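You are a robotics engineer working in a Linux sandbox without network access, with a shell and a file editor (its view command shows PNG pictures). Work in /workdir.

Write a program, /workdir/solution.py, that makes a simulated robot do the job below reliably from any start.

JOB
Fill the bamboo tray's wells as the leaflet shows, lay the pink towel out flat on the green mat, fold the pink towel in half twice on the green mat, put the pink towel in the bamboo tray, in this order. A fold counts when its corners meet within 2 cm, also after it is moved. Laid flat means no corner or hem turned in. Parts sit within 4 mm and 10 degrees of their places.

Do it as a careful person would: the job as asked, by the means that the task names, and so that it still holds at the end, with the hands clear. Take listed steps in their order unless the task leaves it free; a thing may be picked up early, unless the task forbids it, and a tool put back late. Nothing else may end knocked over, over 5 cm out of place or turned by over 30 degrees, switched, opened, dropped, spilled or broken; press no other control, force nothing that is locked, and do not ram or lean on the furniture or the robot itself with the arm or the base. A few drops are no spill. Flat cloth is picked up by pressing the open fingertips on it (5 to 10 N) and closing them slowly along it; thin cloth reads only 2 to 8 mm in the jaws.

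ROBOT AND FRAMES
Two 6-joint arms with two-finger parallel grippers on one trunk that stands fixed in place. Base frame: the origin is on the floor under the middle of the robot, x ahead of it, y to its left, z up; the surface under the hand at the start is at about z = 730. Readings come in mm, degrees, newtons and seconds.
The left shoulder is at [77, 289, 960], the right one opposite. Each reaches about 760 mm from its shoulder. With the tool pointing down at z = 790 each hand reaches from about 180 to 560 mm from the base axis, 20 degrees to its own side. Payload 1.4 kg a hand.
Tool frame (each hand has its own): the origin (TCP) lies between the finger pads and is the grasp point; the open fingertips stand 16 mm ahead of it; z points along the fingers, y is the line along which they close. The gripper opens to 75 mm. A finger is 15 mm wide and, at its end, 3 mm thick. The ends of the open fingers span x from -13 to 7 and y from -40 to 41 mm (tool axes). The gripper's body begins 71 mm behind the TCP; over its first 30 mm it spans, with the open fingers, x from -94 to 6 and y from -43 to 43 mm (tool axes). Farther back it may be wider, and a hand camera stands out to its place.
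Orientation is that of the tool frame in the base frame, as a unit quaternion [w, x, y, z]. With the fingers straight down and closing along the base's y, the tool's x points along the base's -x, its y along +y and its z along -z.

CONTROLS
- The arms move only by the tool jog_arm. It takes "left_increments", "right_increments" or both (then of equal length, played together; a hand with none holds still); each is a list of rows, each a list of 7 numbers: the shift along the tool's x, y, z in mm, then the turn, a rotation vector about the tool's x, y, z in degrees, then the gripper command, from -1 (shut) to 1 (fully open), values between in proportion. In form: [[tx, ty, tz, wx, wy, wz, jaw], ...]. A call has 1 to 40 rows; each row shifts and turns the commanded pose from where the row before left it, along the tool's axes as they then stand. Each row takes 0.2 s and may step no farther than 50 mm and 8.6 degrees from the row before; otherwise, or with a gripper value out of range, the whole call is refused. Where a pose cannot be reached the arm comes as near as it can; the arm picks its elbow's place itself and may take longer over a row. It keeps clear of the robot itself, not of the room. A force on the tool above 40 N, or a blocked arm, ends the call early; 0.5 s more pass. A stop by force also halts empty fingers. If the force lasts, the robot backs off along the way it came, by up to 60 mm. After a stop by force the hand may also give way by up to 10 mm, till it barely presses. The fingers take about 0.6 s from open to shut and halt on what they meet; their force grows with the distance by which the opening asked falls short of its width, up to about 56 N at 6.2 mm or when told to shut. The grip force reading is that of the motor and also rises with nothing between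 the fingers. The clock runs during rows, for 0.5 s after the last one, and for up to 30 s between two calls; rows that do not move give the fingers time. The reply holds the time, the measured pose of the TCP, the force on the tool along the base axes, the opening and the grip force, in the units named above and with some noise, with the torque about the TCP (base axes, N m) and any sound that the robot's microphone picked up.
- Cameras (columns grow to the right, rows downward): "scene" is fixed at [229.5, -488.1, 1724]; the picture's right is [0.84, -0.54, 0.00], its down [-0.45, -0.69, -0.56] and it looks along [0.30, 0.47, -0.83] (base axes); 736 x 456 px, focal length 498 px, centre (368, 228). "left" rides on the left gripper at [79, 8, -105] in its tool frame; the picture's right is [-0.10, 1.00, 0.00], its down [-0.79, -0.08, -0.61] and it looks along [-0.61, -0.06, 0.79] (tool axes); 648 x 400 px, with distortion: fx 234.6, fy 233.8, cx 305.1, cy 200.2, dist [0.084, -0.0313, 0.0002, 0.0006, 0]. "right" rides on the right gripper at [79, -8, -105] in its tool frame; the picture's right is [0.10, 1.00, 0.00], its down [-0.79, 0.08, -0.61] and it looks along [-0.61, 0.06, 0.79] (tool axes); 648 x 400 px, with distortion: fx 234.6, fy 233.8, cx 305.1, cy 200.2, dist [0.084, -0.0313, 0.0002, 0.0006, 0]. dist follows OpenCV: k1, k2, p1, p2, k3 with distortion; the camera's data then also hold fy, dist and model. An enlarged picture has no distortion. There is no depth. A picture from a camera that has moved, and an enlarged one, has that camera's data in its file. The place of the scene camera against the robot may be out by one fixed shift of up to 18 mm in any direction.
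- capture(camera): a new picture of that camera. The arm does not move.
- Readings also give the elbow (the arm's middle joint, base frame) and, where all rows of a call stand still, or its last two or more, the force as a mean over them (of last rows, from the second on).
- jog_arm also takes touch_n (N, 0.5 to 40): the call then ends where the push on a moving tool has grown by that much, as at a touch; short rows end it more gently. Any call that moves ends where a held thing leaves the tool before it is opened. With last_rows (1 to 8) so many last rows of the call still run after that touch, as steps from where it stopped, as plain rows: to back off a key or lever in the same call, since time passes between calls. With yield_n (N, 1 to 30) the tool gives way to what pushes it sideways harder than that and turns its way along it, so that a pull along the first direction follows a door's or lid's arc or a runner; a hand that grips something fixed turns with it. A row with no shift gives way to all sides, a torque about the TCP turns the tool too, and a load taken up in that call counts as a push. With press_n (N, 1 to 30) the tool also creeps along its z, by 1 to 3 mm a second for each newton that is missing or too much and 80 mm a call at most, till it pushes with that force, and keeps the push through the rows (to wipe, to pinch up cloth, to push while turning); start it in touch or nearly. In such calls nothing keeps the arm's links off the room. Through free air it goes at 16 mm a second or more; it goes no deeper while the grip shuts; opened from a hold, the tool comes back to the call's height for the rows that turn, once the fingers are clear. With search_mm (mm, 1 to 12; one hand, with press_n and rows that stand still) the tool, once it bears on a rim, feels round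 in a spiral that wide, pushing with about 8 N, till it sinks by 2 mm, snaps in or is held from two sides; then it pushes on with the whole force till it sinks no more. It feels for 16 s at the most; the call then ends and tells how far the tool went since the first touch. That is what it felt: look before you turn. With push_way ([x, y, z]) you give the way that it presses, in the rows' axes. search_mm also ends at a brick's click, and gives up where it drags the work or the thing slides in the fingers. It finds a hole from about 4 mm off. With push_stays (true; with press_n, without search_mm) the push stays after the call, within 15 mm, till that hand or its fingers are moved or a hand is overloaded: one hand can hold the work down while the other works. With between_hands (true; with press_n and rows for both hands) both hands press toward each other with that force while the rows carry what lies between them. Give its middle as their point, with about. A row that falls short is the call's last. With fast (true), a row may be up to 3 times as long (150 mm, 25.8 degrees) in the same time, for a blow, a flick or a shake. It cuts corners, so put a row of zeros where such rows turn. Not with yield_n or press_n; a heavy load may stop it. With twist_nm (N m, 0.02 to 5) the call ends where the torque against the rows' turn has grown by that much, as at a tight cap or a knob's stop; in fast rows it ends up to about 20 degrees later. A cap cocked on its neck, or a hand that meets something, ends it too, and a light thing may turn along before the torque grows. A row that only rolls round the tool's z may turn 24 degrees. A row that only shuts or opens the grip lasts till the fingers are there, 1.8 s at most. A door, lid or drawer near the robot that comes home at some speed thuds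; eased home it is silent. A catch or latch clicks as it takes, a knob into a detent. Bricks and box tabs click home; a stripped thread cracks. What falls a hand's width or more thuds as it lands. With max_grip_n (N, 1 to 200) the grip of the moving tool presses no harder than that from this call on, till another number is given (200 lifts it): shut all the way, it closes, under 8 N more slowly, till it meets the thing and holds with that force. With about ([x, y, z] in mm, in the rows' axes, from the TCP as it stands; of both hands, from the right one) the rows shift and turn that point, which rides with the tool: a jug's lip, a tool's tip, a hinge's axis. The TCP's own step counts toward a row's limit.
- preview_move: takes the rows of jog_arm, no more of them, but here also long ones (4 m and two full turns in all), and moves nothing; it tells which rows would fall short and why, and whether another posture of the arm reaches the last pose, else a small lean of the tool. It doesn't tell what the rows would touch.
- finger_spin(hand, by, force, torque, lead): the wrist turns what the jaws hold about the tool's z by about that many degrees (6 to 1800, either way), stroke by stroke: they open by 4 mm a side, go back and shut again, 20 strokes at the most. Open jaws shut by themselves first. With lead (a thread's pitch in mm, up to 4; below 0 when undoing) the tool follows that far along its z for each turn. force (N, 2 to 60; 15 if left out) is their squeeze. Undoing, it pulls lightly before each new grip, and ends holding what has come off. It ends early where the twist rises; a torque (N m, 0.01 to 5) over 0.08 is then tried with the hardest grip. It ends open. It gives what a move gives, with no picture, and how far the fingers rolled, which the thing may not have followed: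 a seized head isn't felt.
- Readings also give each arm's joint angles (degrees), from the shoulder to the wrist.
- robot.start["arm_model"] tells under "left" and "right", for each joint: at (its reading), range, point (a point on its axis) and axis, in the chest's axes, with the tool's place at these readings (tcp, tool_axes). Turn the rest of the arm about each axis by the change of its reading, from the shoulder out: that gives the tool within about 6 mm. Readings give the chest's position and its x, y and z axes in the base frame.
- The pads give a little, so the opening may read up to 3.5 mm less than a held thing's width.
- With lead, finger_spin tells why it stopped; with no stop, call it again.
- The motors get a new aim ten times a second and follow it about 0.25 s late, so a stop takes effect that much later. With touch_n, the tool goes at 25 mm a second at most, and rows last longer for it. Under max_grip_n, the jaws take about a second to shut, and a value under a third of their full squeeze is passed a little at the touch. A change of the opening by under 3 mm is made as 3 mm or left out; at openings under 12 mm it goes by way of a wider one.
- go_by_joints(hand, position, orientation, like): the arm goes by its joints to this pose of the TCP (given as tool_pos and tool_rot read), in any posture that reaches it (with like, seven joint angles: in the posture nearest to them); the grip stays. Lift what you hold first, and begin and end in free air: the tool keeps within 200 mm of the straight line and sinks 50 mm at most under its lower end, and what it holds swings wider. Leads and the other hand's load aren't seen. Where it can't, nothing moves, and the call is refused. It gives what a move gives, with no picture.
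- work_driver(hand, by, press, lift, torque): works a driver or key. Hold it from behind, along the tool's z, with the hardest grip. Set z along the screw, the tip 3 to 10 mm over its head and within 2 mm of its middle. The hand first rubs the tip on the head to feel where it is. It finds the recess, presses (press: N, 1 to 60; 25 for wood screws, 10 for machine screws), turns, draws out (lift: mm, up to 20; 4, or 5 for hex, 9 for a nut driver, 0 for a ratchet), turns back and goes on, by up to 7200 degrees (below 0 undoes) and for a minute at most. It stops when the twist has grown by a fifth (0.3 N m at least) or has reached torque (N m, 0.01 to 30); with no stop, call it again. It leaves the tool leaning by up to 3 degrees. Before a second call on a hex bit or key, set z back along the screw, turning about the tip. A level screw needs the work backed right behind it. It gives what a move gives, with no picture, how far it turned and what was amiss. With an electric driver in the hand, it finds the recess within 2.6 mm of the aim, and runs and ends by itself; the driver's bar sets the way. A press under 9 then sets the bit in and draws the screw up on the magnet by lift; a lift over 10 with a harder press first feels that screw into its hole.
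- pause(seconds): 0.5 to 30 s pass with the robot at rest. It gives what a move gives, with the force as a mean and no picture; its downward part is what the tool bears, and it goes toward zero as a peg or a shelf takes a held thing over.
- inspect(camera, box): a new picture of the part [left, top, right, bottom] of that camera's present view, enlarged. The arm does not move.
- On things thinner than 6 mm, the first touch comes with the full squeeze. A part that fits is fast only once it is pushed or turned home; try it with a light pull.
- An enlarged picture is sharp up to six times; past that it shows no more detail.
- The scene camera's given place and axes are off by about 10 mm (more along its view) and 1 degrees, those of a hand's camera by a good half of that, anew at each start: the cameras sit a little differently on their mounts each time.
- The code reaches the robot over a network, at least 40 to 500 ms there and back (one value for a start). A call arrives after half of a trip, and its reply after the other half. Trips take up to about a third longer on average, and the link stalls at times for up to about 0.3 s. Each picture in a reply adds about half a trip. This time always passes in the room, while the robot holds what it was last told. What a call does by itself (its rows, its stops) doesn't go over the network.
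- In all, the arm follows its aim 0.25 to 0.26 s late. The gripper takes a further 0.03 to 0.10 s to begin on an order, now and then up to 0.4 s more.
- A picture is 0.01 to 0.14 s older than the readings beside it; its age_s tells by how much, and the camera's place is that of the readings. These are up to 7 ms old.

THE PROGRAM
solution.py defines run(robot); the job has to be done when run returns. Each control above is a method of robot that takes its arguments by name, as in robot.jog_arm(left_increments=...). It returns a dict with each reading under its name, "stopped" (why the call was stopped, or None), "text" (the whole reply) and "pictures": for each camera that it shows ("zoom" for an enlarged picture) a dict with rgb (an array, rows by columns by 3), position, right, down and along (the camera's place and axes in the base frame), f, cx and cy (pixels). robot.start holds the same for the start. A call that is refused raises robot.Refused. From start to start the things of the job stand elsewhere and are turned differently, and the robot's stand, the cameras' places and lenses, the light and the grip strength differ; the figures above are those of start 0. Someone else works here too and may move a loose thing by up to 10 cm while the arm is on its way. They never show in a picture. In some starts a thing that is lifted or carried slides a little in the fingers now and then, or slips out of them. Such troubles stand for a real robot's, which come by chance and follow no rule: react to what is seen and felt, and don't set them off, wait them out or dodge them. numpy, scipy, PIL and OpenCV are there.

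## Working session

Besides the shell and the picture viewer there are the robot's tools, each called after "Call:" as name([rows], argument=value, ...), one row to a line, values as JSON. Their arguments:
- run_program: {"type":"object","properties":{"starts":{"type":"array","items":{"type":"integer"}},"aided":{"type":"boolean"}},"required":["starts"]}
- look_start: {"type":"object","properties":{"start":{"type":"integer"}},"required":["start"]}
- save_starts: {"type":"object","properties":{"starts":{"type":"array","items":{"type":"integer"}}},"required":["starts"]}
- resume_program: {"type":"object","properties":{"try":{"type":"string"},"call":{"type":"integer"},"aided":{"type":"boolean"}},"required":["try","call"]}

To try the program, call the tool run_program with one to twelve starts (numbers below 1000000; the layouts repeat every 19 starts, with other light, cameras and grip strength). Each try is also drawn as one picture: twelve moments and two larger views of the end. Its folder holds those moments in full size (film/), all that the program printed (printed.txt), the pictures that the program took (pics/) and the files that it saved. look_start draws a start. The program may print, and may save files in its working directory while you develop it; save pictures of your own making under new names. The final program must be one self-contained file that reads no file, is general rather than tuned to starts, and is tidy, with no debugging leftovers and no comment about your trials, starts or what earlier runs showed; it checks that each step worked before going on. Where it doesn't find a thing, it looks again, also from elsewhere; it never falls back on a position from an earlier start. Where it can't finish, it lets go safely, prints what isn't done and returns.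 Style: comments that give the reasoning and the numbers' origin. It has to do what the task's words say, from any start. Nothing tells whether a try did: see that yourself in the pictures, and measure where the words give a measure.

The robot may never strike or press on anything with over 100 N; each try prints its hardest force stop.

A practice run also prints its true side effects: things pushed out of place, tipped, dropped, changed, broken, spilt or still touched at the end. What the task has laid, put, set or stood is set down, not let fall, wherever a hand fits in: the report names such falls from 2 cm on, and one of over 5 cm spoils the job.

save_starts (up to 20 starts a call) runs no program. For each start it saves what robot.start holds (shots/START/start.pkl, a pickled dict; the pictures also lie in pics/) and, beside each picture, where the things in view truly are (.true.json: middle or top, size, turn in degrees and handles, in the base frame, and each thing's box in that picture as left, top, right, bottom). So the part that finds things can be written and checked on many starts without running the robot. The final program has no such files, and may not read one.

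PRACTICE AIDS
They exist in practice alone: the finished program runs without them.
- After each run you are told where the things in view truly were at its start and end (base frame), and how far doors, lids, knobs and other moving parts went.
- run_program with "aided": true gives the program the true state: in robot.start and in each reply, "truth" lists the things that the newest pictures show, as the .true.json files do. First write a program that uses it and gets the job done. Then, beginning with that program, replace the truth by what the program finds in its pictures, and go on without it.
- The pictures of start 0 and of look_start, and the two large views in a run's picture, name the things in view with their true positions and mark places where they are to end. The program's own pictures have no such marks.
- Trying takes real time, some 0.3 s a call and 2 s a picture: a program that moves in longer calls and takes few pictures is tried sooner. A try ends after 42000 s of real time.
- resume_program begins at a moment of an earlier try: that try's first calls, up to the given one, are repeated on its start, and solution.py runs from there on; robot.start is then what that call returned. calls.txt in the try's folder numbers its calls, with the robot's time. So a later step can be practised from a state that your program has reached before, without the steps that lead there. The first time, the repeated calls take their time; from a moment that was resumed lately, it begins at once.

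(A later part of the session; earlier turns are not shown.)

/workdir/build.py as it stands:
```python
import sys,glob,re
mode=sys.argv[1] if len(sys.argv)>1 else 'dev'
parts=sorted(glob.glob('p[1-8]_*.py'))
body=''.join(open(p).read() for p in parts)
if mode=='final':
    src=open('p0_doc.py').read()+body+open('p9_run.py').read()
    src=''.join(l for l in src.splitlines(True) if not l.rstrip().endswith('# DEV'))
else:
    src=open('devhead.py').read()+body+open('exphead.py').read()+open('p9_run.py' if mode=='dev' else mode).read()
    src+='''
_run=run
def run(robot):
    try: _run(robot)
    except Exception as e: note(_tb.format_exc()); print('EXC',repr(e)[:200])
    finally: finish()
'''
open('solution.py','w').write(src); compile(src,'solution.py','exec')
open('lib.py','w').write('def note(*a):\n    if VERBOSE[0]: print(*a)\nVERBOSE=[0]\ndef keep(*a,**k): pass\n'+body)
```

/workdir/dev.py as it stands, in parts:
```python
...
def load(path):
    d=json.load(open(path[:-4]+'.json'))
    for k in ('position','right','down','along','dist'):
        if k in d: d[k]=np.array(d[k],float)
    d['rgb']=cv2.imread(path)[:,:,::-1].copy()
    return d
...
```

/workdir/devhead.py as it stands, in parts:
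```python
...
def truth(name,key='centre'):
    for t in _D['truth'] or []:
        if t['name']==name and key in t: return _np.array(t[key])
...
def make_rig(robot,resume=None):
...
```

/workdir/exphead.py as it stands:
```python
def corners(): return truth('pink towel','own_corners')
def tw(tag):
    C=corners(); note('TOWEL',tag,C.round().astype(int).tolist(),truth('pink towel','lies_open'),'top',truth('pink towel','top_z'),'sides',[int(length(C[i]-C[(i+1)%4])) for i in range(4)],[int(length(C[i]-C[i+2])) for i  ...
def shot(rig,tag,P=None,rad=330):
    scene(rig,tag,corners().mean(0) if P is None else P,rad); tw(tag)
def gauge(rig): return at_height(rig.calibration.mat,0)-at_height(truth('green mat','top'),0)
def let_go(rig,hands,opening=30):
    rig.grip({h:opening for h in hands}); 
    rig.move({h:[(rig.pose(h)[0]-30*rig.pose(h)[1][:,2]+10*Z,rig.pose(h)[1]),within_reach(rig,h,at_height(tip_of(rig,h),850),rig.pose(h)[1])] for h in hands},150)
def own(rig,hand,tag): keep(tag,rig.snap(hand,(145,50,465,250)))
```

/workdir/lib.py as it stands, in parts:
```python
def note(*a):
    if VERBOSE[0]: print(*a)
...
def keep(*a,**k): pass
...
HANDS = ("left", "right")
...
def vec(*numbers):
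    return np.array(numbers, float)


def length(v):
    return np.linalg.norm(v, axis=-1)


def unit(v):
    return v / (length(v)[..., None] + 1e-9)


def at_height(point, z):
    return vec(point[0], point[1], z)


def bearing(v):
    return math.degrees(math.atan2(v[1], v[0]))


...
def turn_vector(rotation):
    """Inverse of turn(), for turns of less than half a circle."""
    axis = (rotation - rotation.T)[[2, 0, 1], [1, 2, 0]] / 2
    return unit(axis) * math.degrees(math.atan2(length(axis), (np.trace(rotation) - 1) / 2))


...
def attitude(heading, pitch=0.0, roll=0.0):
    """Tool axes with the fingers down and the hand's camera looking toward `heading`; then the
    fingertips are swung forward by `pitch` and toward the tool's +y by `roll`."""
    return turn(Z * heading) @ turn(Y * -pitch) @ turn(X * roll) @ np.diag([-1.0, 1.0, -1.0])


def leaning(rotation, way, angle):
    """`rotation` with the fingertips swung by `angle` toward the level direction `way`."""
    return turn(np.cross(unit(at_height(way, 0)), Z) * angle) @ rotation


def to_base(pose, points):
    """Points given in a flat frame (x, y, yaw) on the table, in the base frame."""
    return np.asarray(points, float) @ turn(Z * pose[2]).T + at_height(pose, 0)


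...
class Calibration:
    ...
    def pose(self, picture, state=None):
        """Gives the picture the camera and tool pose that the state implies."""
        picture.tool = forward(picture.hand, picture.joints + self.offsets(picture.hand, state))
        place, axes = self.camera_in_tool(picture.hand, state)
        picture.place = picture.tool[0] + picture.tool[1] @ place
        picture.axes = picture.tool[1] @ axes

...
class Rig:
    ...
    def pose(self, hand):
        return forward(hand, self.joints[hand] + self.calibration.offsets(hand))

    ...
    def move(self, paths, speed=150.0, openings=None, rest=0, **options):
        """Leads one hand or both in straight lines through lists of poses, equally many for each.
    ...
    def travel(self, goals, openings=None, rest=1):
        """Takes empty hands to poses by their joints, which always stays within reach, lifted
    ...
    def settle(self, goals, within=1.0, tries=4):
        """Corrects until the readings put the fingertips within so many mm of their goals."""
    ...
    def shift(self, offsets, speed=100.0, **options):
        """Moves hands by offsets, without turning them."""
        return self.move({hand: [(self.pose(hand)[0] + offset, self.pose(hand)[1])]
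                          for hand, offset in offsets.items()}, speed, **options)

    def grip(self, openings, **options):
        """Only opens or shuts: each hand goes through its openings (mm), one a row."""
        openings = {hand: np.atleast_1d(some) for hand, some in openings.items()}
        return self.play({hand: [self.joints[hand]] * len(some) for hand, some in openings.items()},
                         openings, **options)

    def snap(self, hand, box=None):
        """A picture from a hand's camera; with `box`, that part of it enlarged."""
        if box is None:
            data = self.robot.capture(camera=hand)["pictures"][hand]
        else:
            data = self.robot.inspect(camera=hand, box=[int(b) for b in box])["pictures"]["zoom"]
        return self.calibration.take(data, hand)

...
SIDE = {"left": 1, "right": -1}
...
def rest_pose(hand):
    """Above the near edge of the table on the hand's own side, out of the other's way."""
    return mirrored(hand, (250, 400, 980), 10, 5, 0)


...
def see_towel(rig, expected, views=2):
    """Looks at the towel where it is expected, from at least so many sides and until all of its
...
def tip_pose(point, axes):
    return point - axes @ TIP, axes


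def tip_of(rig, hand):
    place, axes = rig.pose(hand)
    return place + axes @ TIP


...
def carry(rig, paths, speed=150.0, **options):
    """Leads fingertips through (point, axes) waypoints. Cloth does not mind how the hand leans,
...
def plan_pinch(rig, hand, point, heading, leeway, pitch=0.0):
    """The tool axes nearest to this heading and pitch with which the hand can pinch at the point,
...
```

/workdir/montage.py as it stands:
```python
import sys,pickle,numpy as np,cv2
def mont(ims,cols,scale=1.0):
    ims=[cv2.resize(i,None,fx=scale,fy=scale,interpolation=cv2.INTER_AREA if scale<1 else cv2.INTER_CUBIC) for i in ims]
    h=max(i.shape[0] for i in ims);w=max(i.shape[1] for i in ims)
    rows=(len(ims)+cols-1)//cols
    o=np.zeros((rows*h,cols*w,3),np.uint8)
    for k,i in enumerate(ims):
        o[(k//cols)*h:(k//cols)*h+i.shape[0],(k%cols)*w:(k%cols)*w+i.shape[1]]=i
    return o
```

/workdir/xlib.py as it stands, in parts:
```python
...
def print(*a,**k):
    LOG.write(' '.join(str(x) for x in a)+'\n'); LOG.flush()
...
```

View /workdir/v/a.png

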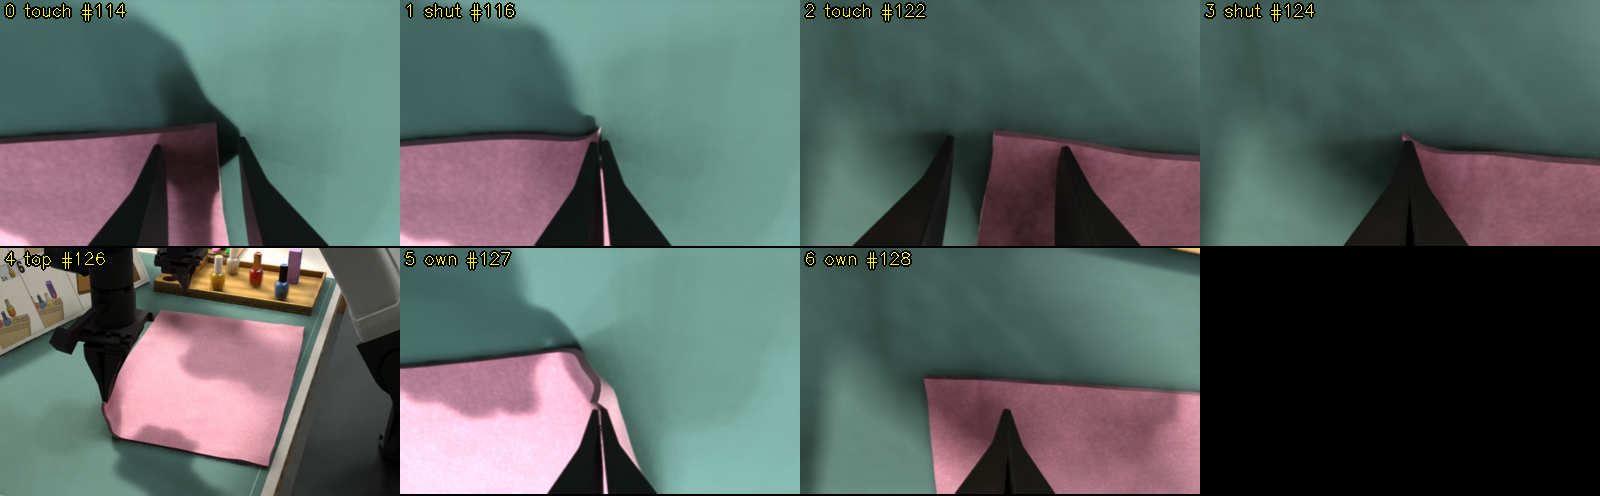

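```bash
cd /workdir && cat > t14.py <<'E'
import json,glob,numpy as np
for n in range(19):
    T={}
    for f in glob.glob(f'shots/{n}/pics/*.true.json'):
        for t in json.load(open(f))['things']:
            T[(t['name'],'centre' in t)]=t
    m=T.get(('green mat',False)); tr=T.get(('bamboo tray',True)); tw=T.get(('pink towel',True))
    others=sorted({k[0] for k in T}-{'green mat','bamboo tray','pink towel','base coat bottle','colour coat bottle','gloss coat bottle','nail oil bottle','sanding block'})
    print(n,'mat',m and m['top'][:2],'tray',tr and tr['centre'][:2],tr and tr['yaw'],'c2,c3',tw and [[int(x) for x in c[:2]] for c in tw['own_corners'][2:]],others[:3])
E
python t14.py; python - <<'E'
import pickle
L=pickle.load(open('/workdir/layouts.pkl','rb')); print(type(L), list(L)[:3] if hasattr(L,'keys') else L[0])
try: print(L[0])
except Exception as e: print(e)
E
```

```text
0 mat [560.0, 65.0] tray [450.0, -255.0] -90.0 c2,c3 [[350, 171], [616, 284]] ['swatch stick']
1 mat [460.0, 165.0] tray [350.0, -155.0] -90.0 c2,c3 [[303, 321], [552, 417]] ['leaflet', 'swatch stick']
2 mat [510.0, -35.0] tray [400.0, -355.0] -90.0 c2,c3 [[403, 98], [661, 161]] ['stick rest', 'swatch stick']
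3 mat [560.0, -35.0] tray [450.0, -355.0] -90.0 c2,c3 [[454, 159], [714, 190]] ['swatch stick']
4 mat [510.0, 15.0] tray [425.0, -244.0] -175.0 c2,c3 [[382, 179], [642, 247]] ['stick rest', 'swatch stick']
5 mat [560.0, -35.0] tray [508.0, -296.0] -175.0 c2,c3 [[445, 90], [692, 205]] ['swatch stick']
6 mat [610.0, -35.0] tray [500.0, -355.0] -90.0 c2,c3 [[472, 119], [735, 155]] ['swatch stick']
7 mat [560.0, 65.0] tray [455.0, -206.0] -76.0 c2,c3 [[381, 274], [647, 277]] ['fan stand', 'stick rest', 'swatch stick']
8 mat [560.0, 115.0] tray [494.0, -111.0] 161.0 c2,c3 [[418, 314], [691, 312]] ['fan stand', 'stick rest', 'swatch stick']
9 mat [510.0, 15.0] tray [400.0, -305.0] -90.0 c2,c3 [[327, 128], [563, 257]] ['fan stand', 'stick rest', 'swatch stick']
10 mat [460.0, 65.0] tray [350.0, -255.0] -90.0 c2,c3 [[356, 193], [628, 304]] ['leaflet', 'swatch stick']
11 mat [510.0, 115.0] tray [400.0, -205.0] -90.0 c2,c3 [[372, 226], [632, 308]] []
12 mat [510.0, -35.0] tray [411.0, -335.0] -88.0 c2,c3 [[324, 108], [585, 154]] ['leaflet', 'swatch stick']
13 mat [460.0, 65.0] tray [350.0, -255.0] -90.0 c2,c3 [[270, 169], [502, 301]] ['leaflet', 'swatch stick']
14 mat [510.0, 165.0] tray [400.0, -155.0] -90.0 c2,c3 [[367, 295], [621, 390]] ['fan stand', 'stick rest', 'swatch stick']
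15 mat [510.0, -35.0] tray [400.0, -355.0] -90.0 c2,c3 [[368, 155], [628, 228]] ['swatch stick']
16 mat [510.0, 115.0] tray [400.0, -205.0] -90.0 c2,c3 [[277, 234], [517, 355]] ['fan stand', 'leaflet', 'stick rest']
17 mat [560.0, 15.0] tray [450.0, -305.0] -90.0 c2,c3 [[396, 168], [655, 241]] ['stick rest', 'swatch stick']
18 mat [460.0, 165.0] tray [350.0, -155.0] -90.0 c2,c3 [[214, 286], [482, 399]] ['leaflet', 'swatch stick']
<class 'dict'> [0, 1, 2]
{'base coat bottle': {'name': 'base coat bottle', 'centre': [485.0, -305.0, 772.0], 'size': [31.0, 31.0, 74.0], 'yaw': -90.0, 'tilt': 0, 'foot_top_z': [735.0, 809.0], 'box': [1, 214, 56, 257]}, 'colour coat bottle': {'name': 'colour coat bottle', 'centre': [420.0, -255.0, 772.0], 'size': [31.0, 31.0, 74.0], 'yaw': -90.0, 'tilt': 0, 'foot_top_z': [735.0, 809.0], 'box': [-14, 178, 50, 223]}, 'gloss coat bottle': {'name': 'gloss coat bottle', 'centre': [355.0, -205.0, 772.0], 'size': [31.0, 31.0, 74.0], 'yaw': -90.0, 'tilt': 0, 'foot_top_z': [735.0, 809.0], 'box': [-34, 132, 41, 177]}, 'nail oil bottle': {'name': 'nail oil bottle', 'centre': [490.0, -205.0, 772.0], 'size': [31.0, 31.0, 74.0], 'yaw': -90.0, 'tilt': 0, 'foot_top_z': [735.0, 809.0], 'box': [62, 207, 112, 250]}, 'sanding block': {'name': 'sanding block', 'centre': [350.0, -303.0, 772.0], 'size': [25.0, 25.0, 75.0], 'yaw': -90.0, 'tilt': 0, 'foot_top_z': [735.0, 810.0], 'box': [-88, 143, -19, 193]}, 'pink towel': {'name': 'pink towel', 'centre': [453.0, 241.0, 753.0], 'corners': [[350.0, 171.0, 733.0], [558.0, 184.0, 749.0], [616.0, 284.0, 733.0], [413.0, 319.0, 733.0]], 'top_z': 801.0, 'own_corners': [[498.0, 336.0, 733.0], [398.0, 247.0, 733.0], [350.0, 171.0, 733.0], [616.0, 284.0, 733.0]], 'lies_open': 0.3, 'box': [286, 74, 427, 220]}, 'green mat': {'name':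 'green mat', 'top': [560.0, 65.0, 730.0], 'size': [880.0, 600.0], 'yaw': 90.0}, 'bamboo tray': {'name': 'bamboo tray', 'top': [424.0, -255.0, 735.0], 'size': [200.0, 330.0, 26.0], 'yaw': -90.0, 'centre': [450.0, -255.0, 743.0], 'tilt': 0, 'foot_top_z': [730.0, 756.0], 'box': [-87, 81, 170, 273]}, 'swatch stick': {'name': 'swatch stick', 'centre': [592.0, -468.0, 748.0], 'size': [136.0, 17.0, 5.0], 'yaw': 91.0, 'tilt': 0, 'foot_top_z': [745.0, 750.0], 'box': [-11, 265, 47, 279]}}
```

```bash
cd /workdir && cat > exp.py <<'E'
def trial(rig,hand,k,kind,inset,opening,press=6,steps=3,iv=16):
    C=corners()+gauge(rig); c=at_height(C[k],730)
    lon=unit(at_height(C[{0:1,1:0,2:3,3:2}[k]]-C[k],0)); sho=unit(at_height(C[{0:3,1:2,2:1,3:0}[k]]-C[k],0))
    if kind=='edge': p=c+lon*iv+sho*inset; h=bearing(lon)
    elif kind=='bis': b=unit(lon+sho); p=c+b*inset; h=bearing(b)
    elif kind=='ridge': p=c+lon*iv+sho*inset; h=bearing(sho)
    axes,cost=min((plan_pinch(rig,hand,p,h+f,0) for f in(0,180)),key=lambda a:a[1])
    above=tip_pose(at_height(p,746+10*abs(axes[2,0])),axes)
    if length(rig.pose(hand)[0]-above[0])>90 or length(turn_vector(rig.pose(hand)[1].T@axes))>20: rig.travel({hand:tip_pose(at_height(p,790),axes)},{hand:opening},rest=0)
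    rig.move({hand:[above]},120,{hand:opening}); rig.settle({hand:above},1.5,2)
    down=[round(float(k),3) for k in -axes[2]]
    rig.grip({hand:[opening]*12},press_n=press,push_way=down); t0=tip_of(rig,hand)-p; F=rig.reply[hand+'_ft_force'][2]
    rig.grip({hand:opening*np.linspace(1,0,steps+1)[1:]},press_n=press,push_way=down); w0=rig.width[hand]; t1=tip_of(rig,hand)-p
    way=sho if kind!='bis' else b
    rig.move({hand:[tip_pose(at_height(p,775)+way*15,axes)]},80,rest=1); w1=rig.width[hand]
    own(rig,hand,f'{k}{kind}{inset}/{opening}/{press}/{steps}')
    rel=(corners()[k]+gauge(rig)-tip_of(rig,hand))@rig.pose(hand)[1]
    note('TRIAL',hand,k,kind,inset,opening,press,steps,'pitch',cost,'t0',t0,'F',F,'t1',t1,'w',w0,w1,'corner in tool',rel)
    rig.move({hand:[tip_pose(at_height(p,738)-way*3,axes)]},80); rig.grip({hand:24}); rig.move({hand:[tip_pose(at_height(p,775),axes)]},150,rest=1); rig.snap(hand,(290,180,330,220))
    note('  after',corners()[k]+gauge(rig)-c,truth('pink towel','lies_open'))
def run(robot):
    rig=make_rig(robot,('013_start15',105)); rig.snap('left')
    rig.travel({h:rest_pose(h) for h in HANDS})
    V=[('edge',3,30,6,3),('edge',3,30,9,8),('edge',8,40,6,8),('edge',0,24,6,5),('edge',12,36,9,8),('bis',10,36,6,4),('bis',15,44,6,4),('ridge',8,36,6,6,28)]
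    for hand,k in (('left',3),('right',2),('right',1)):
        for v in V: trial(rig,hand,k,*v)
        rig.travel({h:rest_pose(h) for h in HANDS})
E
python build.py exp.py
```

```text
(no output)
```

Call:
resume_program(try="013_start15", call=105, aided=true)

```text
start 15: the program ran to its end; ended at 636 s after 274 calls; force stops 0; side effects: none; picture: runs/015_start15/film.png
truly, at the start (base frame, mm): base coat bottle middle [435.0, -405.0, 772.0], turned -90.0 degrees; colour coat bottle middle [370.0, -355.0, 772.0], turned -90.0 degrees; gloss coat bottle middle [305.0, -305.0, 772.0], turned -90.0 degrees; nail oil bottle middle [440.0, -305.0, 772.0], turned -90.0 degrees; sanding block middle [300.0, -403.0, 772.0], turned -90.0 degrees; pink towel middle [484.0, 207.0, 755.0], its own corners [[554.0, 289.0, 733.0], [438.0, 221.0, 733.0], [368.0, 155.0, 733.0], [628.0, 228.0, 733.0]], 26% lying open; green mat top [510.0, -35.0, 730.0], turned 90.0 degrees; bamboo tray top [373.0, -355.0, 735.0], turned -90.0 degrees; bamboo tray middle [400.0, -355.0, 743.0], turned -90.0 degrees; swatch stick middle [474.0, -568.0, 748.0], turned 89.0 degrees; swatch stick middle [508.0, -568.0, 748.0], turned 90.0 degrees
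truly, at the end (base frame, mm): base coat bottle middle [435.0, -405.0, 772.0], turned -90.0 degrees; colour coat bottle middle [370.0, -355.0, 772.0], turned -90.0 degrees; gloss coat bottle middle [305.0, -305.0, 772.0], turned -90.0 degrees; nail oil bottle middle [440.0, -305.0, 772.0], turned -90.0 degrees; sanding block middle [300.0, -403.0, 772.0], turned -90.0 degrees; pink towel middle [389.0, 21.0, 733.0], its own corners [[240.0, 209.0, 734.0], [264.0, -196.0, 734.0], [530.0, -175.0, 733.0], [516.0, 239.0, 737.0]], 98% lying open; green mat top [510.0, -35.0, 730.0], turned 90.0 degrees; bamboo tray top [373.0, -355.0, 735.0], turned -90.0 degrees; bamboo tray middle [400.0, -355.0, 743.0], turned -90.0 degrees; swatch stick middle [474.0, -568.0, 748.0], turned 89.0 degrees; swatch stick middle [508.0, -568.0, 748.0], turned 90.0 degrees; swatch stick middle [541.0, -568.0, 748.0], turned 91.0 degrees; stick rest middle [560.0, -570.0, 737.0], turned -90.0 degrees; swatch stick middle [579.0, -568.0, 748.0], turned 89.0 degrees
```

```bash
cd /workdir; ./lg 015_start15 'TRIAL|after|Trace|Error' 200 | sed 's/corner in tool//; s/TRIAL//' | paste - - | awk '{$1="";$2="";print}' | sed 's/#[0-9]* [0-9]*s//' ; python kv.py 015_start15 0:24 8 220
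```

```text
  left 3 edge 3 30 6 3 pitch 0.0 t0 [-3.1 2.4 2. ] F 8.6 t1 [-2.7 7.3 6.2] w 3.1 2.3 [13.6 -1.8 1.7]  after [ 3. -2. 7.] 1.0
  left 3 edge 3 30 9 8 pitch 0.0 t0 [-1.9 0.4 2.1] F 8.2 t1 [-6.6 4.1 3.4] w 2.7 2.7 [15.7 -1.8 -9.6]  after [ 9. -4. 9.] 0.99
  left 3 edge 8 40 6 8 pitch 0.0 t0 [-1.4 0.1 2.5] F 8.7 t1 [-3.5 0.7 3.5] w 3.9 3.1 [ 7.9 -1.9 -19. ]  after [11. -2. 15.] 0.99
  left 3 edge 0 24 6 5 pitch 0.0 t0 [-1. -0.5 2.8] F 8.3 t1 [-1.8 0.2 2.6] w 2.3 2.3 [14. -2.2 -6.3]  after [ 3. 2. 16.] 0.99
  left 3 edge 12 36 9 8 pitch 0.0 t0 [-1.8 0.9 2.1] F 10.9 t1 [-8.4 2.9 2.4] w 4.3 4.3 [14.1 -1.2 1.6]  after [12. 0. 4.] 1.0
  left 3 bis 10 36 6 4 pitch 0.0 t0 [-0.9 -0.8 1.7] F 7.4 t1 [-1.3 -2.8 2.4] w 0.0 0.0 [-31. -4.8 27.4]  after [0. 9. 4.] 0.99
  left 3 bis 15 44 6 4 pitch 0.0 t0 [-1.9 -1.1 1.6] F 8.4 t1 [-3.1 -2.6 1.9] w 4.3 4.3 [-16.5 -9. -4.8]  after [8. 1. 4.] 0.98
  left 3 ridge 8 36 6 6 pitch 0.0 t0 [-0.4 -0.2 2.7] F 7.6 t1 [-1.3 -0.2 2.8] w 5.9 5.5 [-10.4 9.3 14.5]  after [0. 2. 5.] 0.98
  right 2 edge 3 30 6 3 pitch 0.0 t0 [-2.7 -2.8 0.2] F 8.3 t1 [-3.8 -4.1 0.6] w 3.1 2.7 [ 12.9 -13.5 4.6]  after [8. 4. 3.] 0.98
  right 2 edge 3 30 9 8 pitch 0.0 t0 [-0.6 -2.1 -0.4] F 9.9 t1 [-1.9 -3.4 0.1] w 2.3 2.0 [ 16.2 -10.6 4.1]  after [8. 2. 3.] 0.97
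  right 2 edge 8 40 6 8 pitch 0.0 t0 [-0.3 1. 0.4] F 8.7 t1 [-1.7 -1. 2.9] w 6.2 2.3 [16. -6.1 -0.5]  after [8. 2. 4.] 0.97
  right 2 edge 0 24 6 5 pitch 0.0 t0 [3.2 1.3 0.1] F 8.1 t1 [ 1.6 -0.3 0. ] w 0.0 0.0 [ 16.5 -18.6 31.5]  after [ 4. -2. 3.] 0.97
  right 2 edge 12 36 9 8 pitch 0.0 t0 [-0.3 -1.9 -0.5] F 11.0 t1 [-1.8 -3.6 3. ] w 2.3 2.3 [16.3 -5.9 -0.7]  after [7. 2. 3.] 0.97
  right 2 bis 10 36 6 4 pitch 5.0 t0 [ 0.2 1.8 -1.9] F 6.0 t1 [-3.3 -0.6 -2.2] w 3.1 3.1 [-8.5 1.3 -1.2]  after [4. 5. 3.] 0.96
  right 2 bis 15 44 6 4 pitch 5.0 t0 [-0.9 0.2 -0.3] F 7.3 t1 [-3.4 -0.8 0.2] w 3.5 3.5 [-16.9 1.3 -5.1]  after [8. 8. 7.] 0.95
  right 2 ridge 8 36 6 6 pitch 10.0 t0 [-2.9 -1.4 1.1] F 8.9 t1 [-1.8 -1. 1.8] w 8.2 7.8 [-4.6 -4.9 18.3]  after [1. 0. 3.] 0.97
  right 1 edge 3 30 6 3 pitch 0.0 t0 [-0.2 0.2 1.7] F 10.7 t1 [-1.2 -1.7 2.3] w 3.9 2.7 [14.7 -6.2 -1.7]  after [0. 1. 8.] 0.97
  right 1 edge 3 30 9 8 pitch 0.0 t0 [-1.7 -2.5 1.9] F 10.7 t1 [ 4.4 -2.5 2.4] w 2.3 2.3 [ 12.8 -6. -13.8]  after [-5. -3. 11.] 0.97
  right 1 edge 8 40 6 8 pitch 0.0 t0 [-0.6 -0.6 1.6] F 11.3 t1 [7.4 0.9 1.9] w 4.7 2.3 [ -9.9 -6. -18.7]  after [-13. 3. 11.] 0.99
  right 1 edge 0 24 6 5 pitch 0.0 t0 [-2.5 -1.4 2.6] F 9.5 t1 [ 0. -1.7 2.6] w 4.3 0.0 [20. 16.9 28.7]  after [-1. -6. 9.] 0.99
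  right 1 edge 12 36 9 8 pitch 0.0 t0 [1.2 0.1 2.7] F 9.5 t1 [ 5. -0.7 2.1] w 3.9 3.9 [10. 0.2 7.5]  after [-7. -6. 3.] 0.98
  right 1 bis 10 36 6 4 pitch 0.0 t0 [-1.2 0.2 1.7] F 11.8 t1 [-4.1 1.3 2.2] w 2.3 2.3 [10.2 -6.8 -3. ]  after [-3. -2. 3.] 0.99
  right 1 bis 15 44 6 4 pitch 0.0 t0 [-3.5 -1.6 1.9] F 9.4 t1 [-7.7 0.4 2.2] w 3.1 2.7 [11.2 -6. -6.2]  after [-3. -1. 4.] 0.98
  right 1 ridge 8 36 6 6 pitch 0.0 t0 [-0.5 -0.2 2.4] F 9.5 t1 [-1.2 2.4 2.7] w 5.9 5.5 [ 6.1 -10.2 14.8]  after [-1. -7. 4.] 0.98
```

View /workdir/v/a.png

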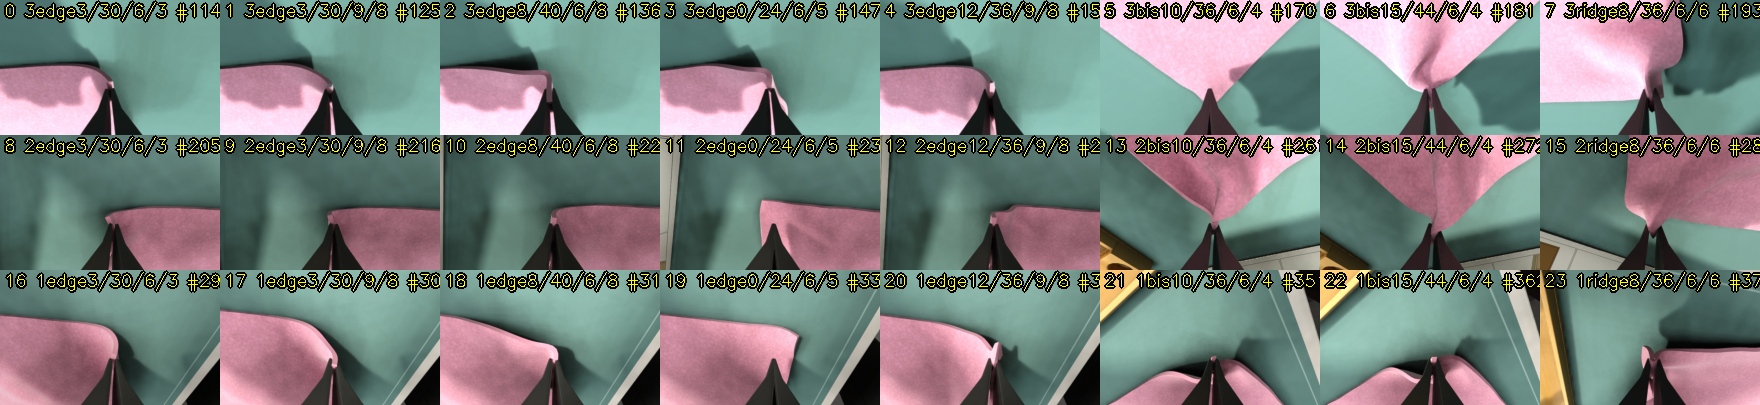

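```bash
cd /workdir
cat >> exphead.py <<'E'
def qpinch(rig,hand,p,axes,opening,press=6,steps=5):
    above=tip_pose(at_height(p,750+10*abs(axes[2,0])),axes)
    if length(rig.pose(hand)[0]-above[0])>90 or length(turn_vector(rig.pose(hand)[1].T@axes))>20: rig.travel({hand:tip_pose(at_height(p,800),axes)},{hand:opening},rest=0)
    rig.move({hand:[above]},120,{hand:opening}); rig.settle({hand:above},1.5,2)
    down=[round(float(k),3) for k in -axes[2]]
    rig.grip({hand:[opening]*12},press_n=press,push_way=down); t0=tip_of(rig,hand)-at_height(p,730)
    rig.grip({hand:opening*np.linspace(1,0,steps+1)[1:]},press_n=press,push_way=down)
    note('PINCH',hand,t0,tip_of(rig,hand)-at_height(p,730),rig.width[hand]); return rig.width[hand]>1
def rel(rig,hand,k): return (corners()[k]+gauge(rig)-tip_of(rig,hand))@rig.pose(hand)[1]
E
cat > exp.py <<'E'
def run(robot):
    rig=make_rig(robot,('013_start15',105)); rig.snap('left')
    C=corners()+gauge(rig); tw('start')
    far={'left':C[3],'right':C[2]}; near={'left':C[0],'right':C[1]}
    u=unit(at_height(C[3]+C[2]-C[0]-C[1],0)); v=np.cross(Z,u); yaw=bearing(u)
    P={'left':dict(heading=-90,opening=36,iu=6,iv=16,ou=14),'right':dict(heading=135,opening=44,iu=10.6,iv=10.6,ou=8)}
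    rig.travel({h:rest_pose(h) for h in HANDS})
    ax={}; 
    for h in HANDS:
        p=P[h]; ax[h]=attitude(yaw+p['heading']-(180 if h=='right' else 0),0); qpinch(rig,h,far[h]-u*p['iu']-SIDE[h]*v*p['iv'],ax[h],p['opening'])
    tw('pinched')
    def path(h,ks):
        a=at_height(tip_of(rig,h),0); b=at_height(near[h]+u*P[h]['ou']-SIDE[h]*v*P[h]['iv'],0)
        return [(a+(b-a)*k+Z*(730+z),leaning(ax[h],u,l)) for k,z,l in ks]
    A={h:path(h,((0.03,30,0),(0.2,85,0),(0.5,112,5),(0.8,85,10),(0.96,38,10),(1,16,8))) for h in HANDS}
    carry(rig,{h:A[h][:3] for h in HANDS},120); shot(rig,'top'); [own(rig,h,'own') for h in HANDS]; note('rel',rel(rig,'left',3),rel(rig,'right',2))
    carry(rig,{h:A[h][3:] for h in HANDS},100,rest=1); shot(rig,'down'); [own(rig,h,'own') for h in HANDS]; note(rig.width); note('rel',rel(rig,'left',3),rel(rig,'right',2))
    rig.grip({h:24 for h in HANDS});  [own(rig,h,'open') for h in HANDS]; tw('open')
    rig.shift({h:60*Z for h in HANDS},rest=2); [own(rig,h,'up') for h in HANDS]; shot(rig,'free')
    see_towel(rig,corners()); shot(rig,'end')
E
python build.py exp.py
```

```text
(no output)
```

Call:
resume_program(try="013_start15", call=105, aided=true)

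```text
start 15: the program ran to its end; ended at 210 s after 33 calls; force stops 0; side effects: none; picture: runs/016_start15/film.png
truly, at the start (base frame, mm): base coat bottle middle [435.0, -405.0, 772.0], turned -90.0 degrees; colour coat bottle middle [370.0, -355.0, 772.0], turned -90.0 degrees; gloss coat bottle middle [305.0, -305.0, 772.0], turned -90.0 degrees; nail oil bottle middle [440.0, -305.0, 772.0], turned -90.0 degrees; sanding block middle [300.0, -403.0, 772.0], turned -90.0 degrees; pink towel middle [484.0, 207.0, 755.0], its own corners [[554.0, 289.0, 733.0], [438.0, 221.0, 733.0], [368.0, 155.0, 733.0], [628.0, 228.0, 733.0]], 26% lying open; green mat top [510.0, -35.0, 730.0], turned 90.0 degrees; bamboo tray top [373.0, -355.0, 735.0], turned -90.0 degrees; bamboo tray middle [400.0, -355.0, 743.0], turned -90.0 degrees; swatch stick middle [474.0, -568.0, 748.0], turned 89.0 degrees; swatch stick middle [508.0, -568.0, 748.0], turned 90.0 degrees
truly, at the end (base frame, mm): base coat bottle middle [435.0, -405.0, 772.0], turned -90.0 degrees; colour coat bottle middle [370.0, -355.0, 772.0], turned -90.0 degrees; gloss coat bottle middle [305.0, -305.0, 772.0], turned -90.0 degrees; nail oil bottle middle [440.0, -305.0, 772.0], turned -90.0 degrees; sanding block middle [300.0, -403.0, 772.0], turned -90.0 degrees; pink towel middle [318.0, 13.0, 738.0], its own corners [[227.0, 229.0, 735.0], [227.0, -188.0, 733.0], [228.0, -169.0, 766.0], [485.0, 145.0, 739.0]], 64% lying open; green mat top [510.0, -35.0, 730.0], turned 90.0 degrees; bamboo tray top [373.0, -355.0, 735.0], turned -90.0 degrees; bamboo tray middle [400.0, -355.0, 743.0], turned -90.0 degrees; swatch stick middle [474.0, -568.0, 748.0], turned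 89.0 degrees; swatch stick middle [508.0, -568.0, 748.0], turned 90.0 degrees; swatch stick middle [541.0, -568.0, 748.0], turned 91.0 degrees; stick rest middle [560.0, -570.0, 737.0], turned -90.0 degrees; swatch stick middle [579.0, -568.0, 748.0], turned 89.0 degrees
```

```bash
cd /workdir; ./lg 016_start15 'TOWEL|PINCH|rel|Trace|Error|Trouble|stopped' 200 ; python kv.py 016_start15 0:20 5 360
```

```text
#106 0s TOWEL start [[209, 225, 734], [229, -188, 735], [502, -178, 733], [485, 240, 733]] 1.0 top 738.0 sides [413, 273, 418, 276] [498, 498]
#112 175s PINCH left [0.8 1.2 2.6] [2.5 2.2 2.9] 2.0
#118 187s PINCH right [-2.  0. -1.] [-3.  -1.3 -3.2] 2.3
#118 187s TOWEL pinched [[213, 228, 734], [229, -188, 735], [493, -169, 746], [479, 240, 736]] 1.0 top 746.0 sides [416, 264, 409, 266] [485, 495]
#119 189s   jog 11  l [451.9, 221.1, 792.1] F[1.1, -0.4, 0.5] w0.0 g28.0 r [463.6, -163.7, 793.5] F[-0.4, 0.6, -0.7] w2.3 g38.4 ['stopped in row 5 (left hand): the held thing left the tool; the comman
#120 189s TOWEL top [[213, 228, 734], [229, -188, 735], [464, -168, 792], [489, 234, 739]] 0.95 top 792.0 sides [416, 242, 406, 276] [472, 495]
#122 189s rel [ 9.2 36.5 38.4] [ -3.5   2.9 -17.3]
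#124 194s TOWEL down [[227, 229, 735], [227, -188, 733], [247, -172, 760], [485, 145, 739]] 0.64 top 770.0 sides [417, 37, 396, 271] [402, 421]
#126 194s rel [-75.4 255.8  22.4] [ -4.3   5.2 -16.5]
#129 195s TOWEL open [[227, 229, 735], [227, -188, 733], [230, -170, 762], [485, 145, 739]] 0.64 top 770.0 sides [417, 34, 405, 271] [399, 421]
#133 197s TOWEL free [[227, 229, 735], [227, -188, 733], [228, -169, 766], [485, 145, 739]] 0.64 top 770.0 sides [417, 38, 406, 271] [399, 421]
#138 210s TOWEL end [[227, 229, 735], [227, -188, 733], [228, -169, 766], [485, 145, 739]] 0.64 top 770.0 sides [417, 38, 406, 271] [399, 421]
```

View /workdir/v/a.png

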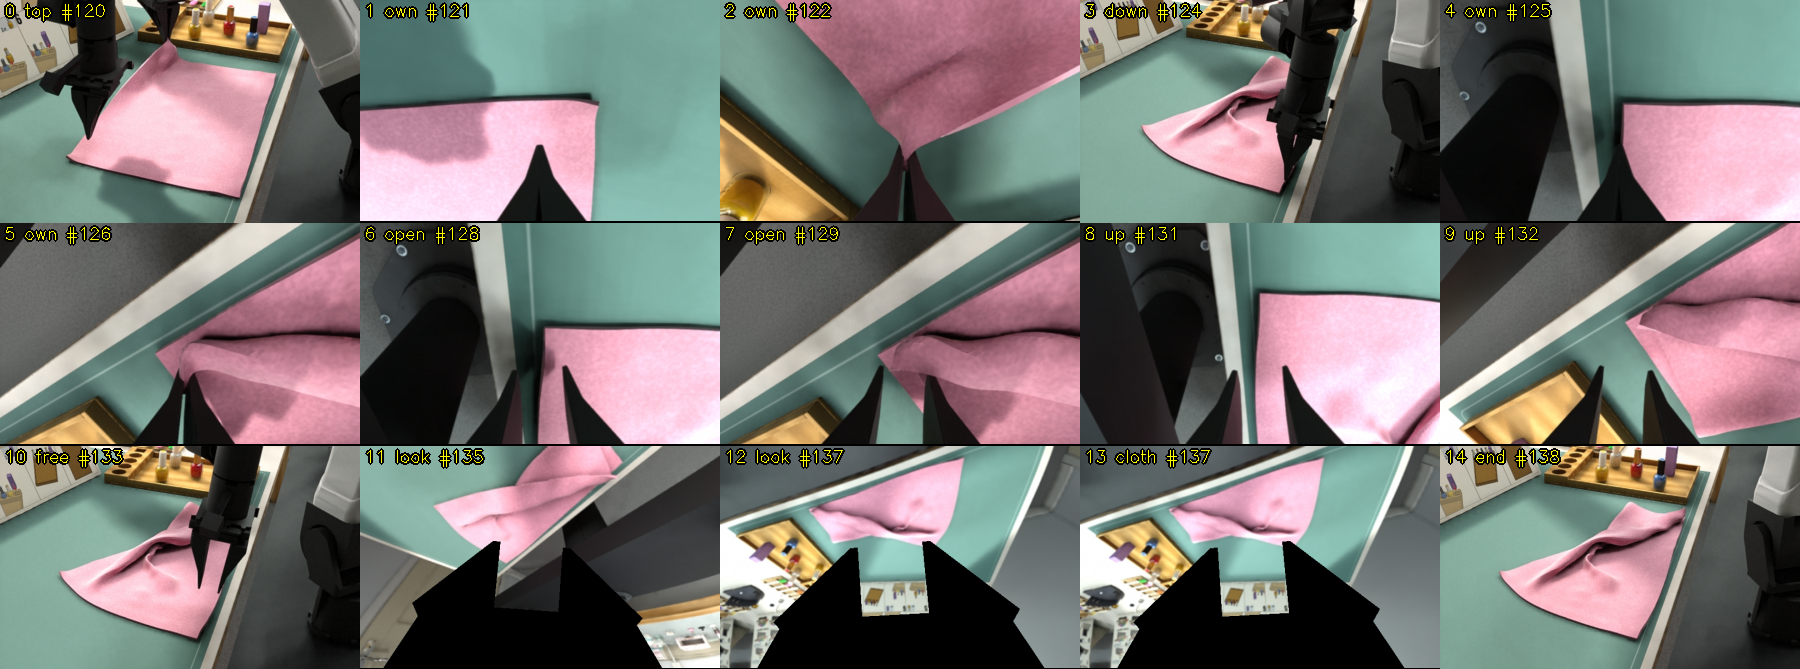

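```bash
cd /workdir && cat > exp.py <<'E'
def run(robot):
    rig=make_rig(robot,('013_start15',105)); rig.snap('left')
    C=corners()+gauge(rig); tw('start')
    far={'left':C[3],'right':C[2]}; near={'left':C[0],'right':C[1]}
    u=unit(at_height(C[3]+C[2]-C[0]-C[1],0)); v=np.cross(Z,u); yaw=bearing(u)
    P={'left':dict(heading=45,opening=44,iu=10.6,iv=10.6,ou=14),'right':dict(heading=-45,opening=44,iu=10.6,iv=10.6,ou=14)}
    rig.travel({h:rest_pose(h) for h in HANDS})
    ax={}; 
    for h in HANDS:
        p=P[h]; ax[h]=attitude(yaw+p['heading'],0); qpinch(rig,h,far[h]-u*p['iu']-SIDE[h]*v*p['iv'],ax[h],p['opening'])
    tw('pinched')
    def path(h,ks):
        a=at_height(tip_of(rig,h),0); b=at_height(near[h]+u*P[h]['ou']-SIDE[h]*v*(P[h]['iv']-2),0)
        return [(a+(b-a)*k+Z*(730+z),leaning(ax[h],u,l)) for k,z,l in ks]
    A={h:path(h,((0.03,30,0),(0.2,85,0),(0.5,112,5),(0.8,85,10),(0.96,38,10),(1,13,8))) for h in HANDS}
    ok=carry(rig,{h:A[h][:3] for h in HANDS},120); shot(rig,'top'); [own(rig,h,'own') for h in HANDS]; note('rel',rel(rig,'left',3),rel(rig,'right',2))
    if not ok: return
    carry(rig,{h:A[h][3:] for h in HANDS},100,rest=1); shot(rig,'down'); [own(rig,h,'own') for h in HANDS]; note(rig.width); note('rel',rel(rig,'left',3),rel(rig,'right',2))
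    rig.grip({h:30 for h in HANDS}); tw('open')
    rig.shift({h:60*Z for h in HANDS},rest=2); [own(rig,h,'up') for h in HANDS]; tw('free')
    see_towel(rig,corners()); shot(rig,'end')
E
python build.py exp.py
```

```text
(no output)
```

Call:
resume_program(try="013_start15", call=105, aided=true)

```text
start 15: the program ran to its end; ended at 203 s after 29 calls; force stops 0; side effects: none; picture: runs/017_start15/film.png
truly, at the start (base frame, mm): base coat bottle middle [435.0, -405.0, 772.0], turned -90.0 degrees; colour coat bottle middle [370.0, -355.0, 772.0], turned -90.0 degrees; gloss coat bottle middle [305.0, -305.0, 772.0], turned -90.0 degrees; nail oil bottle middle [440.0, -305.0, 772.0], turned -90.0 degrees; sanding block middle [300.0, -403.0, 772.0], turned -90.0 degrees; pink towel middle [484.0, 207.0, 755.0], its own corners [[554.0, 289.0, 733.0], [438.0, 221.0, 733.0], [368.0, 155.0, 733.0], [628.0, 228.0, 733.0]], 26% lying open; green mat top [510.0, -35.0, 730.0], turned 90.0 degrees; bamboo tray top [373.0, -355.0, 735.0], turned -90.0 degrees; bamboo tray middle [400.0, -355.0, 743.0], turned -90.0 degrees; swatch stick middle [474.0, -568.0, 748.0], turned 89.0 degrees; swatch stick middle [508.0, -568.0, 748.0], turned 90.0 degrees
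truly, at the end (base frame, mm): base coat bottle middle [435.0, -405.0, 772.0], turned -90.0 degrees; colour coat bottle middle [370.0, -355.0, 772.0], turned -90.0 degrees; gloss coat bottle middle [305.0, -305.0, 772.0], turned -90.0 degrees; nail oil bottle middle [440.0, -305.0, 772.0], turned -90.0 degrees; sanding block middle [300.0, -403.0, 772.0], turned -90.0 degrees; pink towel middle [285.0, 24.0, 737.0], its own corners [[218.0, 225.0, 733.0], [245.0, -183.0, 733.0], [219.0, -167.0, 768.0], [207.0, 220.0, 749.0]], 49% lying open; green mat top [510.0, -35.0, 730.0], turned 90.0 degrees; bamboo tray top [373.0, -355.0, 735.0], turned -90.0 degrees; bamboo tray middle [400.0, -355.0, 743.0], turned -90.0 degrees; swatch stick middle [474.0, -568.0, 748.0], turned 89.0 degrees; swatch stick middle [508.0, -568.0, 748.0], turned 90.0 degrees; swatch stick middle [541.0, -568.0, 748.0], turned 91.0 degrees; stick rest middle [560.0, -570.0, 737.0], turned -90.0 degrees; swatch stick middle [579.0, -568.0, 748.0], turned 89.0 degrees
```

```bash
cd /workdir; ./lg 017_start15 'TOWEL|PINCH|rel|Trace|Error|Trouble|stopped' 200 ; python kv.py 017_start15 top,own,down,up,cloth,end 5 360
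```

```text
#106 0s TOWEL start [[209, 225, 734], [229, -188, 735], [502, -178, 733], [485, 240, 733]] 1.0 top 738.0 sides [413, 273, 418, 276] [498, 498]
#111 174s PINCH left [1.3 0.5 1.7] [-0.4  0.1  1.6] 2.7
#117 186s PINCH right [-1.5  1.5 -0.7] [ 4.2  8.  -0.9] 2.7
#117 186s TOWEL pinched [[220, 230, 734], [248, -186, 735], [507, -165, 734], [485, 239, 736]] 0.94 top 741.0 sides [416, 259, 404, 265] [488, 486]
#119 188s TOWEL top [[219, 230, 734], [246, -186, 735], [378, -175, 835], [361, 229, 836]] 0.57 top 840.0 sides [416, 165, 404, 174] [446, 442]
#121 188s rel [-12.5  -1.8  -4. ] [-12.3   3.5  -2.5]
#123 192s TOWEL down [[221, 228, 733], [242, -184, 733], [269, -179, 741], [244, 220, 741]] 0.47 top 755.0 sides [412, 28, 399, 25] [409, 404]
#125 192s rel [-12.8  -6.3  -4.1] [-14.9   5.5  -3.5]
#126 194s TOWEL open [[222, 223, 733], [243, -180, 733], [260, -181, 739], [229, 219, 745]] 0.46 top 755.0 sides [403, 18, 401, 14] [405, 399]
#129 196s TOWEL free [[218, 225, 733], [245, -183, 733], [219, -167, 768], [207, 220, 749]] 0.49 top 770.0 sides [408, 46, 387, 20] [393, 405]
#134 202s TOWEL end [[218, 225, 733], [245, -183, 733], [219, -167, 768], [207, 220, 749]] 0.49 top 770.0 sides [408, 46, 387, 20] [393, 405]
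```

View /workdir/v/a.png

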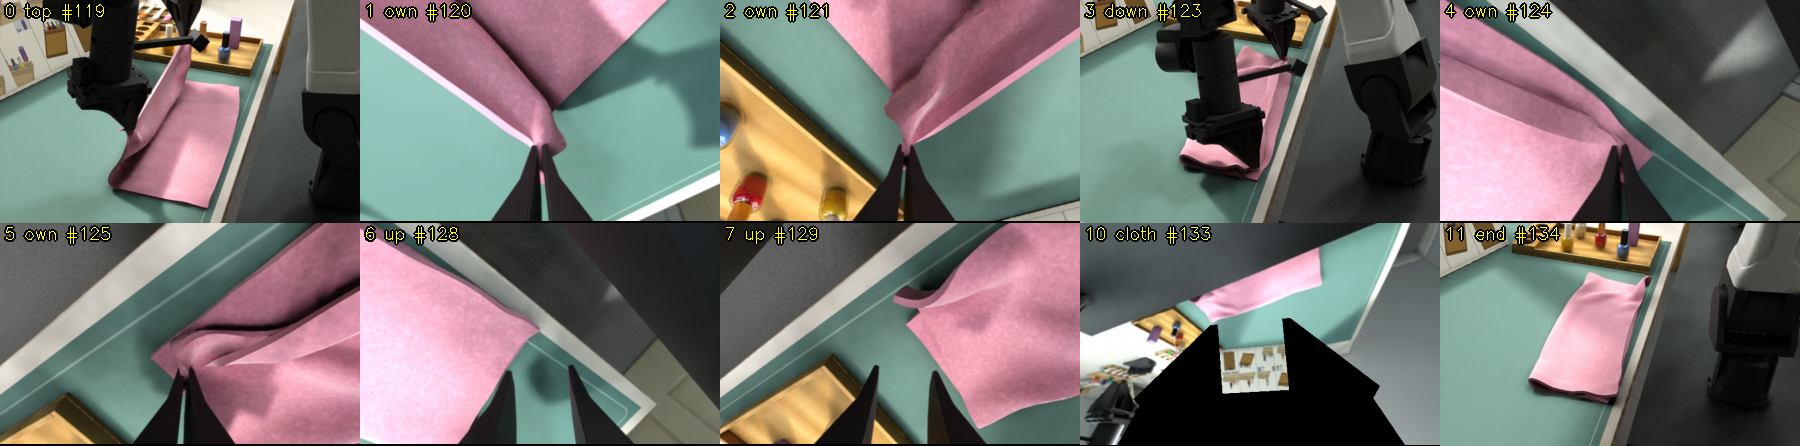

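```bash
cd /workdir
cat > exp.py <<'E'
def run(robot):
    rig=make_rig(robot,('013_start15',105)); rig.snap('left')
    C=corners()+gauge(rig); tw('start')
    K={'left':0,'right':1}; F={'left':3,'right':2}
    u=unit(at_height(C[3]+C[2]-C[0]-C[1],0)); v=np.cross(Z,u); yaw=bearing(u)
    rig.travel({h:rest_pose(h) for h in HANDS})
    ax={}; 
    for h in HANDS:
        p=C[K[h]]+10.6*u-SIDE[h]*v*10.6
        ax[h],cost=plan_pinch(rig,h,p,yaw-45*SIDE[h],20); note('cost',cost); qpinch(rig,h,p,ax[h],44)
    tw('pinched')
    d=length(tip_of(rig,'left')-tip_of(rig,'right')); note('span',d); d=397
    W=vec(270,20,0); A={h:attitude(-45*SIDE[h],0) for h in HANDS}
    def go(ks,speed,**k): return carry(rig,{h:[(to_base(W,(a,SIDE[h]*d/2,730+z)),A[h]) for a,z in ks] for h in HANDS},speed,**k)
    go(((-25,50),(30,200),(-30,300)),150,rest=3); shot(rig,'hang',to_base(W,(0,0,880)),420)
    go(((-10,275),(30,235),(150,125)),130,rest=1); shot(rig,'half',to_base(W,(0,0,780)),420); [keep('own',rig.snap(h)) for h in HANDS]
    go(((110,112),(60,80)),100,rest=2); shot(rig,'back',to_base(W,(0,0,780)),420); [keep('own',rig.snap(h)) for h in HANDS]; note('rel',rel(rig,'left',0),rel(rig,'right',1))
    C=corners()+gauge(rig)
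    T={h:at_height(C[F[h]],730)+X*10.6-SIDE[h]*Y*10.6 for h in HANDS}
    carry(rig,{h:[(T[h]+X*12+Z*38,A[h]),(T[h]+Z*10,A[h])] for h in HANDS},80,rest=1); rig.settle({h:tip_pose(T[h]+Z*10,rig.pose(h)[1]) for h in HANDS},1.5,1)
    shot(rig,'down'); [own(rig,h,'own') for h in HANDS]; note(rig.width); note('rel',rel(rig,'left',0),rel(rig,'right',1))
    rig.grip({h:36 for h in HANDS}); tw('open')
    rig.shift({h:60*Z for h in HANDS},rest=2); [own(rig,h,'up') for h in HANDS]; tw('free')
    see_towel(rig,corners()); shot(rig,'end')
E
python build.py exp.py
```

```text
(no output)
```

Call:
resume_program(try="013_start15", call=105, aided=true)

```text
start 15: the program ran to its end; ended at 215 s after 36 calls; force stops 0; side effects: none; picture: runs/018_start15/film.png
truly, at the start (base frame, mm): base coat bottle middle [435.0, -405.0, 772.0], turned -90.0 degrees; colour coat bottle middle [370.0, -355.0, 772.0], turned -90.0 degrees; gloss coat bottle middle [305.0, -305.0, 772.0], turned -90.0 degrees; nail oil bottle middle [440.0, -305.0, 772.0], turned -90.0 degrees; sanding block middle [300.0, -403.0, 772.0], turned -90.0 degrees; pink towel middle [484.0, 207.0, 755.0], its own corners [[554.0, 289.0, 733.0], [438.0, 221.0, 733.0], [368.0, 155.0, 733.0], [628.0, 228.0, 733.0]], 26% lying open; green mat top [510.0, -35.0, 730.0], turned 90.0 degrees; bamboo tray top [373.0, -355.0, 735.0], turned -90.0 degrees; bamboo tray middle [400.0, -355.0, 743.0], turned -90.0 degrees; swatch stick middle [474.0, -568.0, 748.0], turned 89.0 degrees; swatch stick middle [508.0, -568.0, 748.0], turned 90.0 degrees
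truly, at the end (base frame, mm): base coat bottle middle [435.0, -405.0, 772.0], turned -90.0 degrees; colour coat bottle middle [370.0, -355.0, 772.0], turned -90.0 degrees; gloss coat bottle middle [305.0, -305.0, 772.0], turned -90.0 degrees; nail oil bottle middle [440.0, -305.0, 772.0], turned -90.0 degrees; sanding block middle [300.0, -403.0, 772.0], turned -90.0 degrees; pink towel middle [389.0, 47.0, 738.0], its own corners [[360.0, 254.0, 747.0], [313.0, -139.0, 739.0], [308.0, -155.0, 733.0], [359.0, 260.0, 733.0]], 43% lying open; green mat top [510.0, -35.0, 730.0], turned 90.0 degrees; bamboo tray top [373.0, -355.0, 735.0], turned -90.0 degrees; bamboo tray middle [400.0, -355.0, 743.0], turned -90.0 degrees
```

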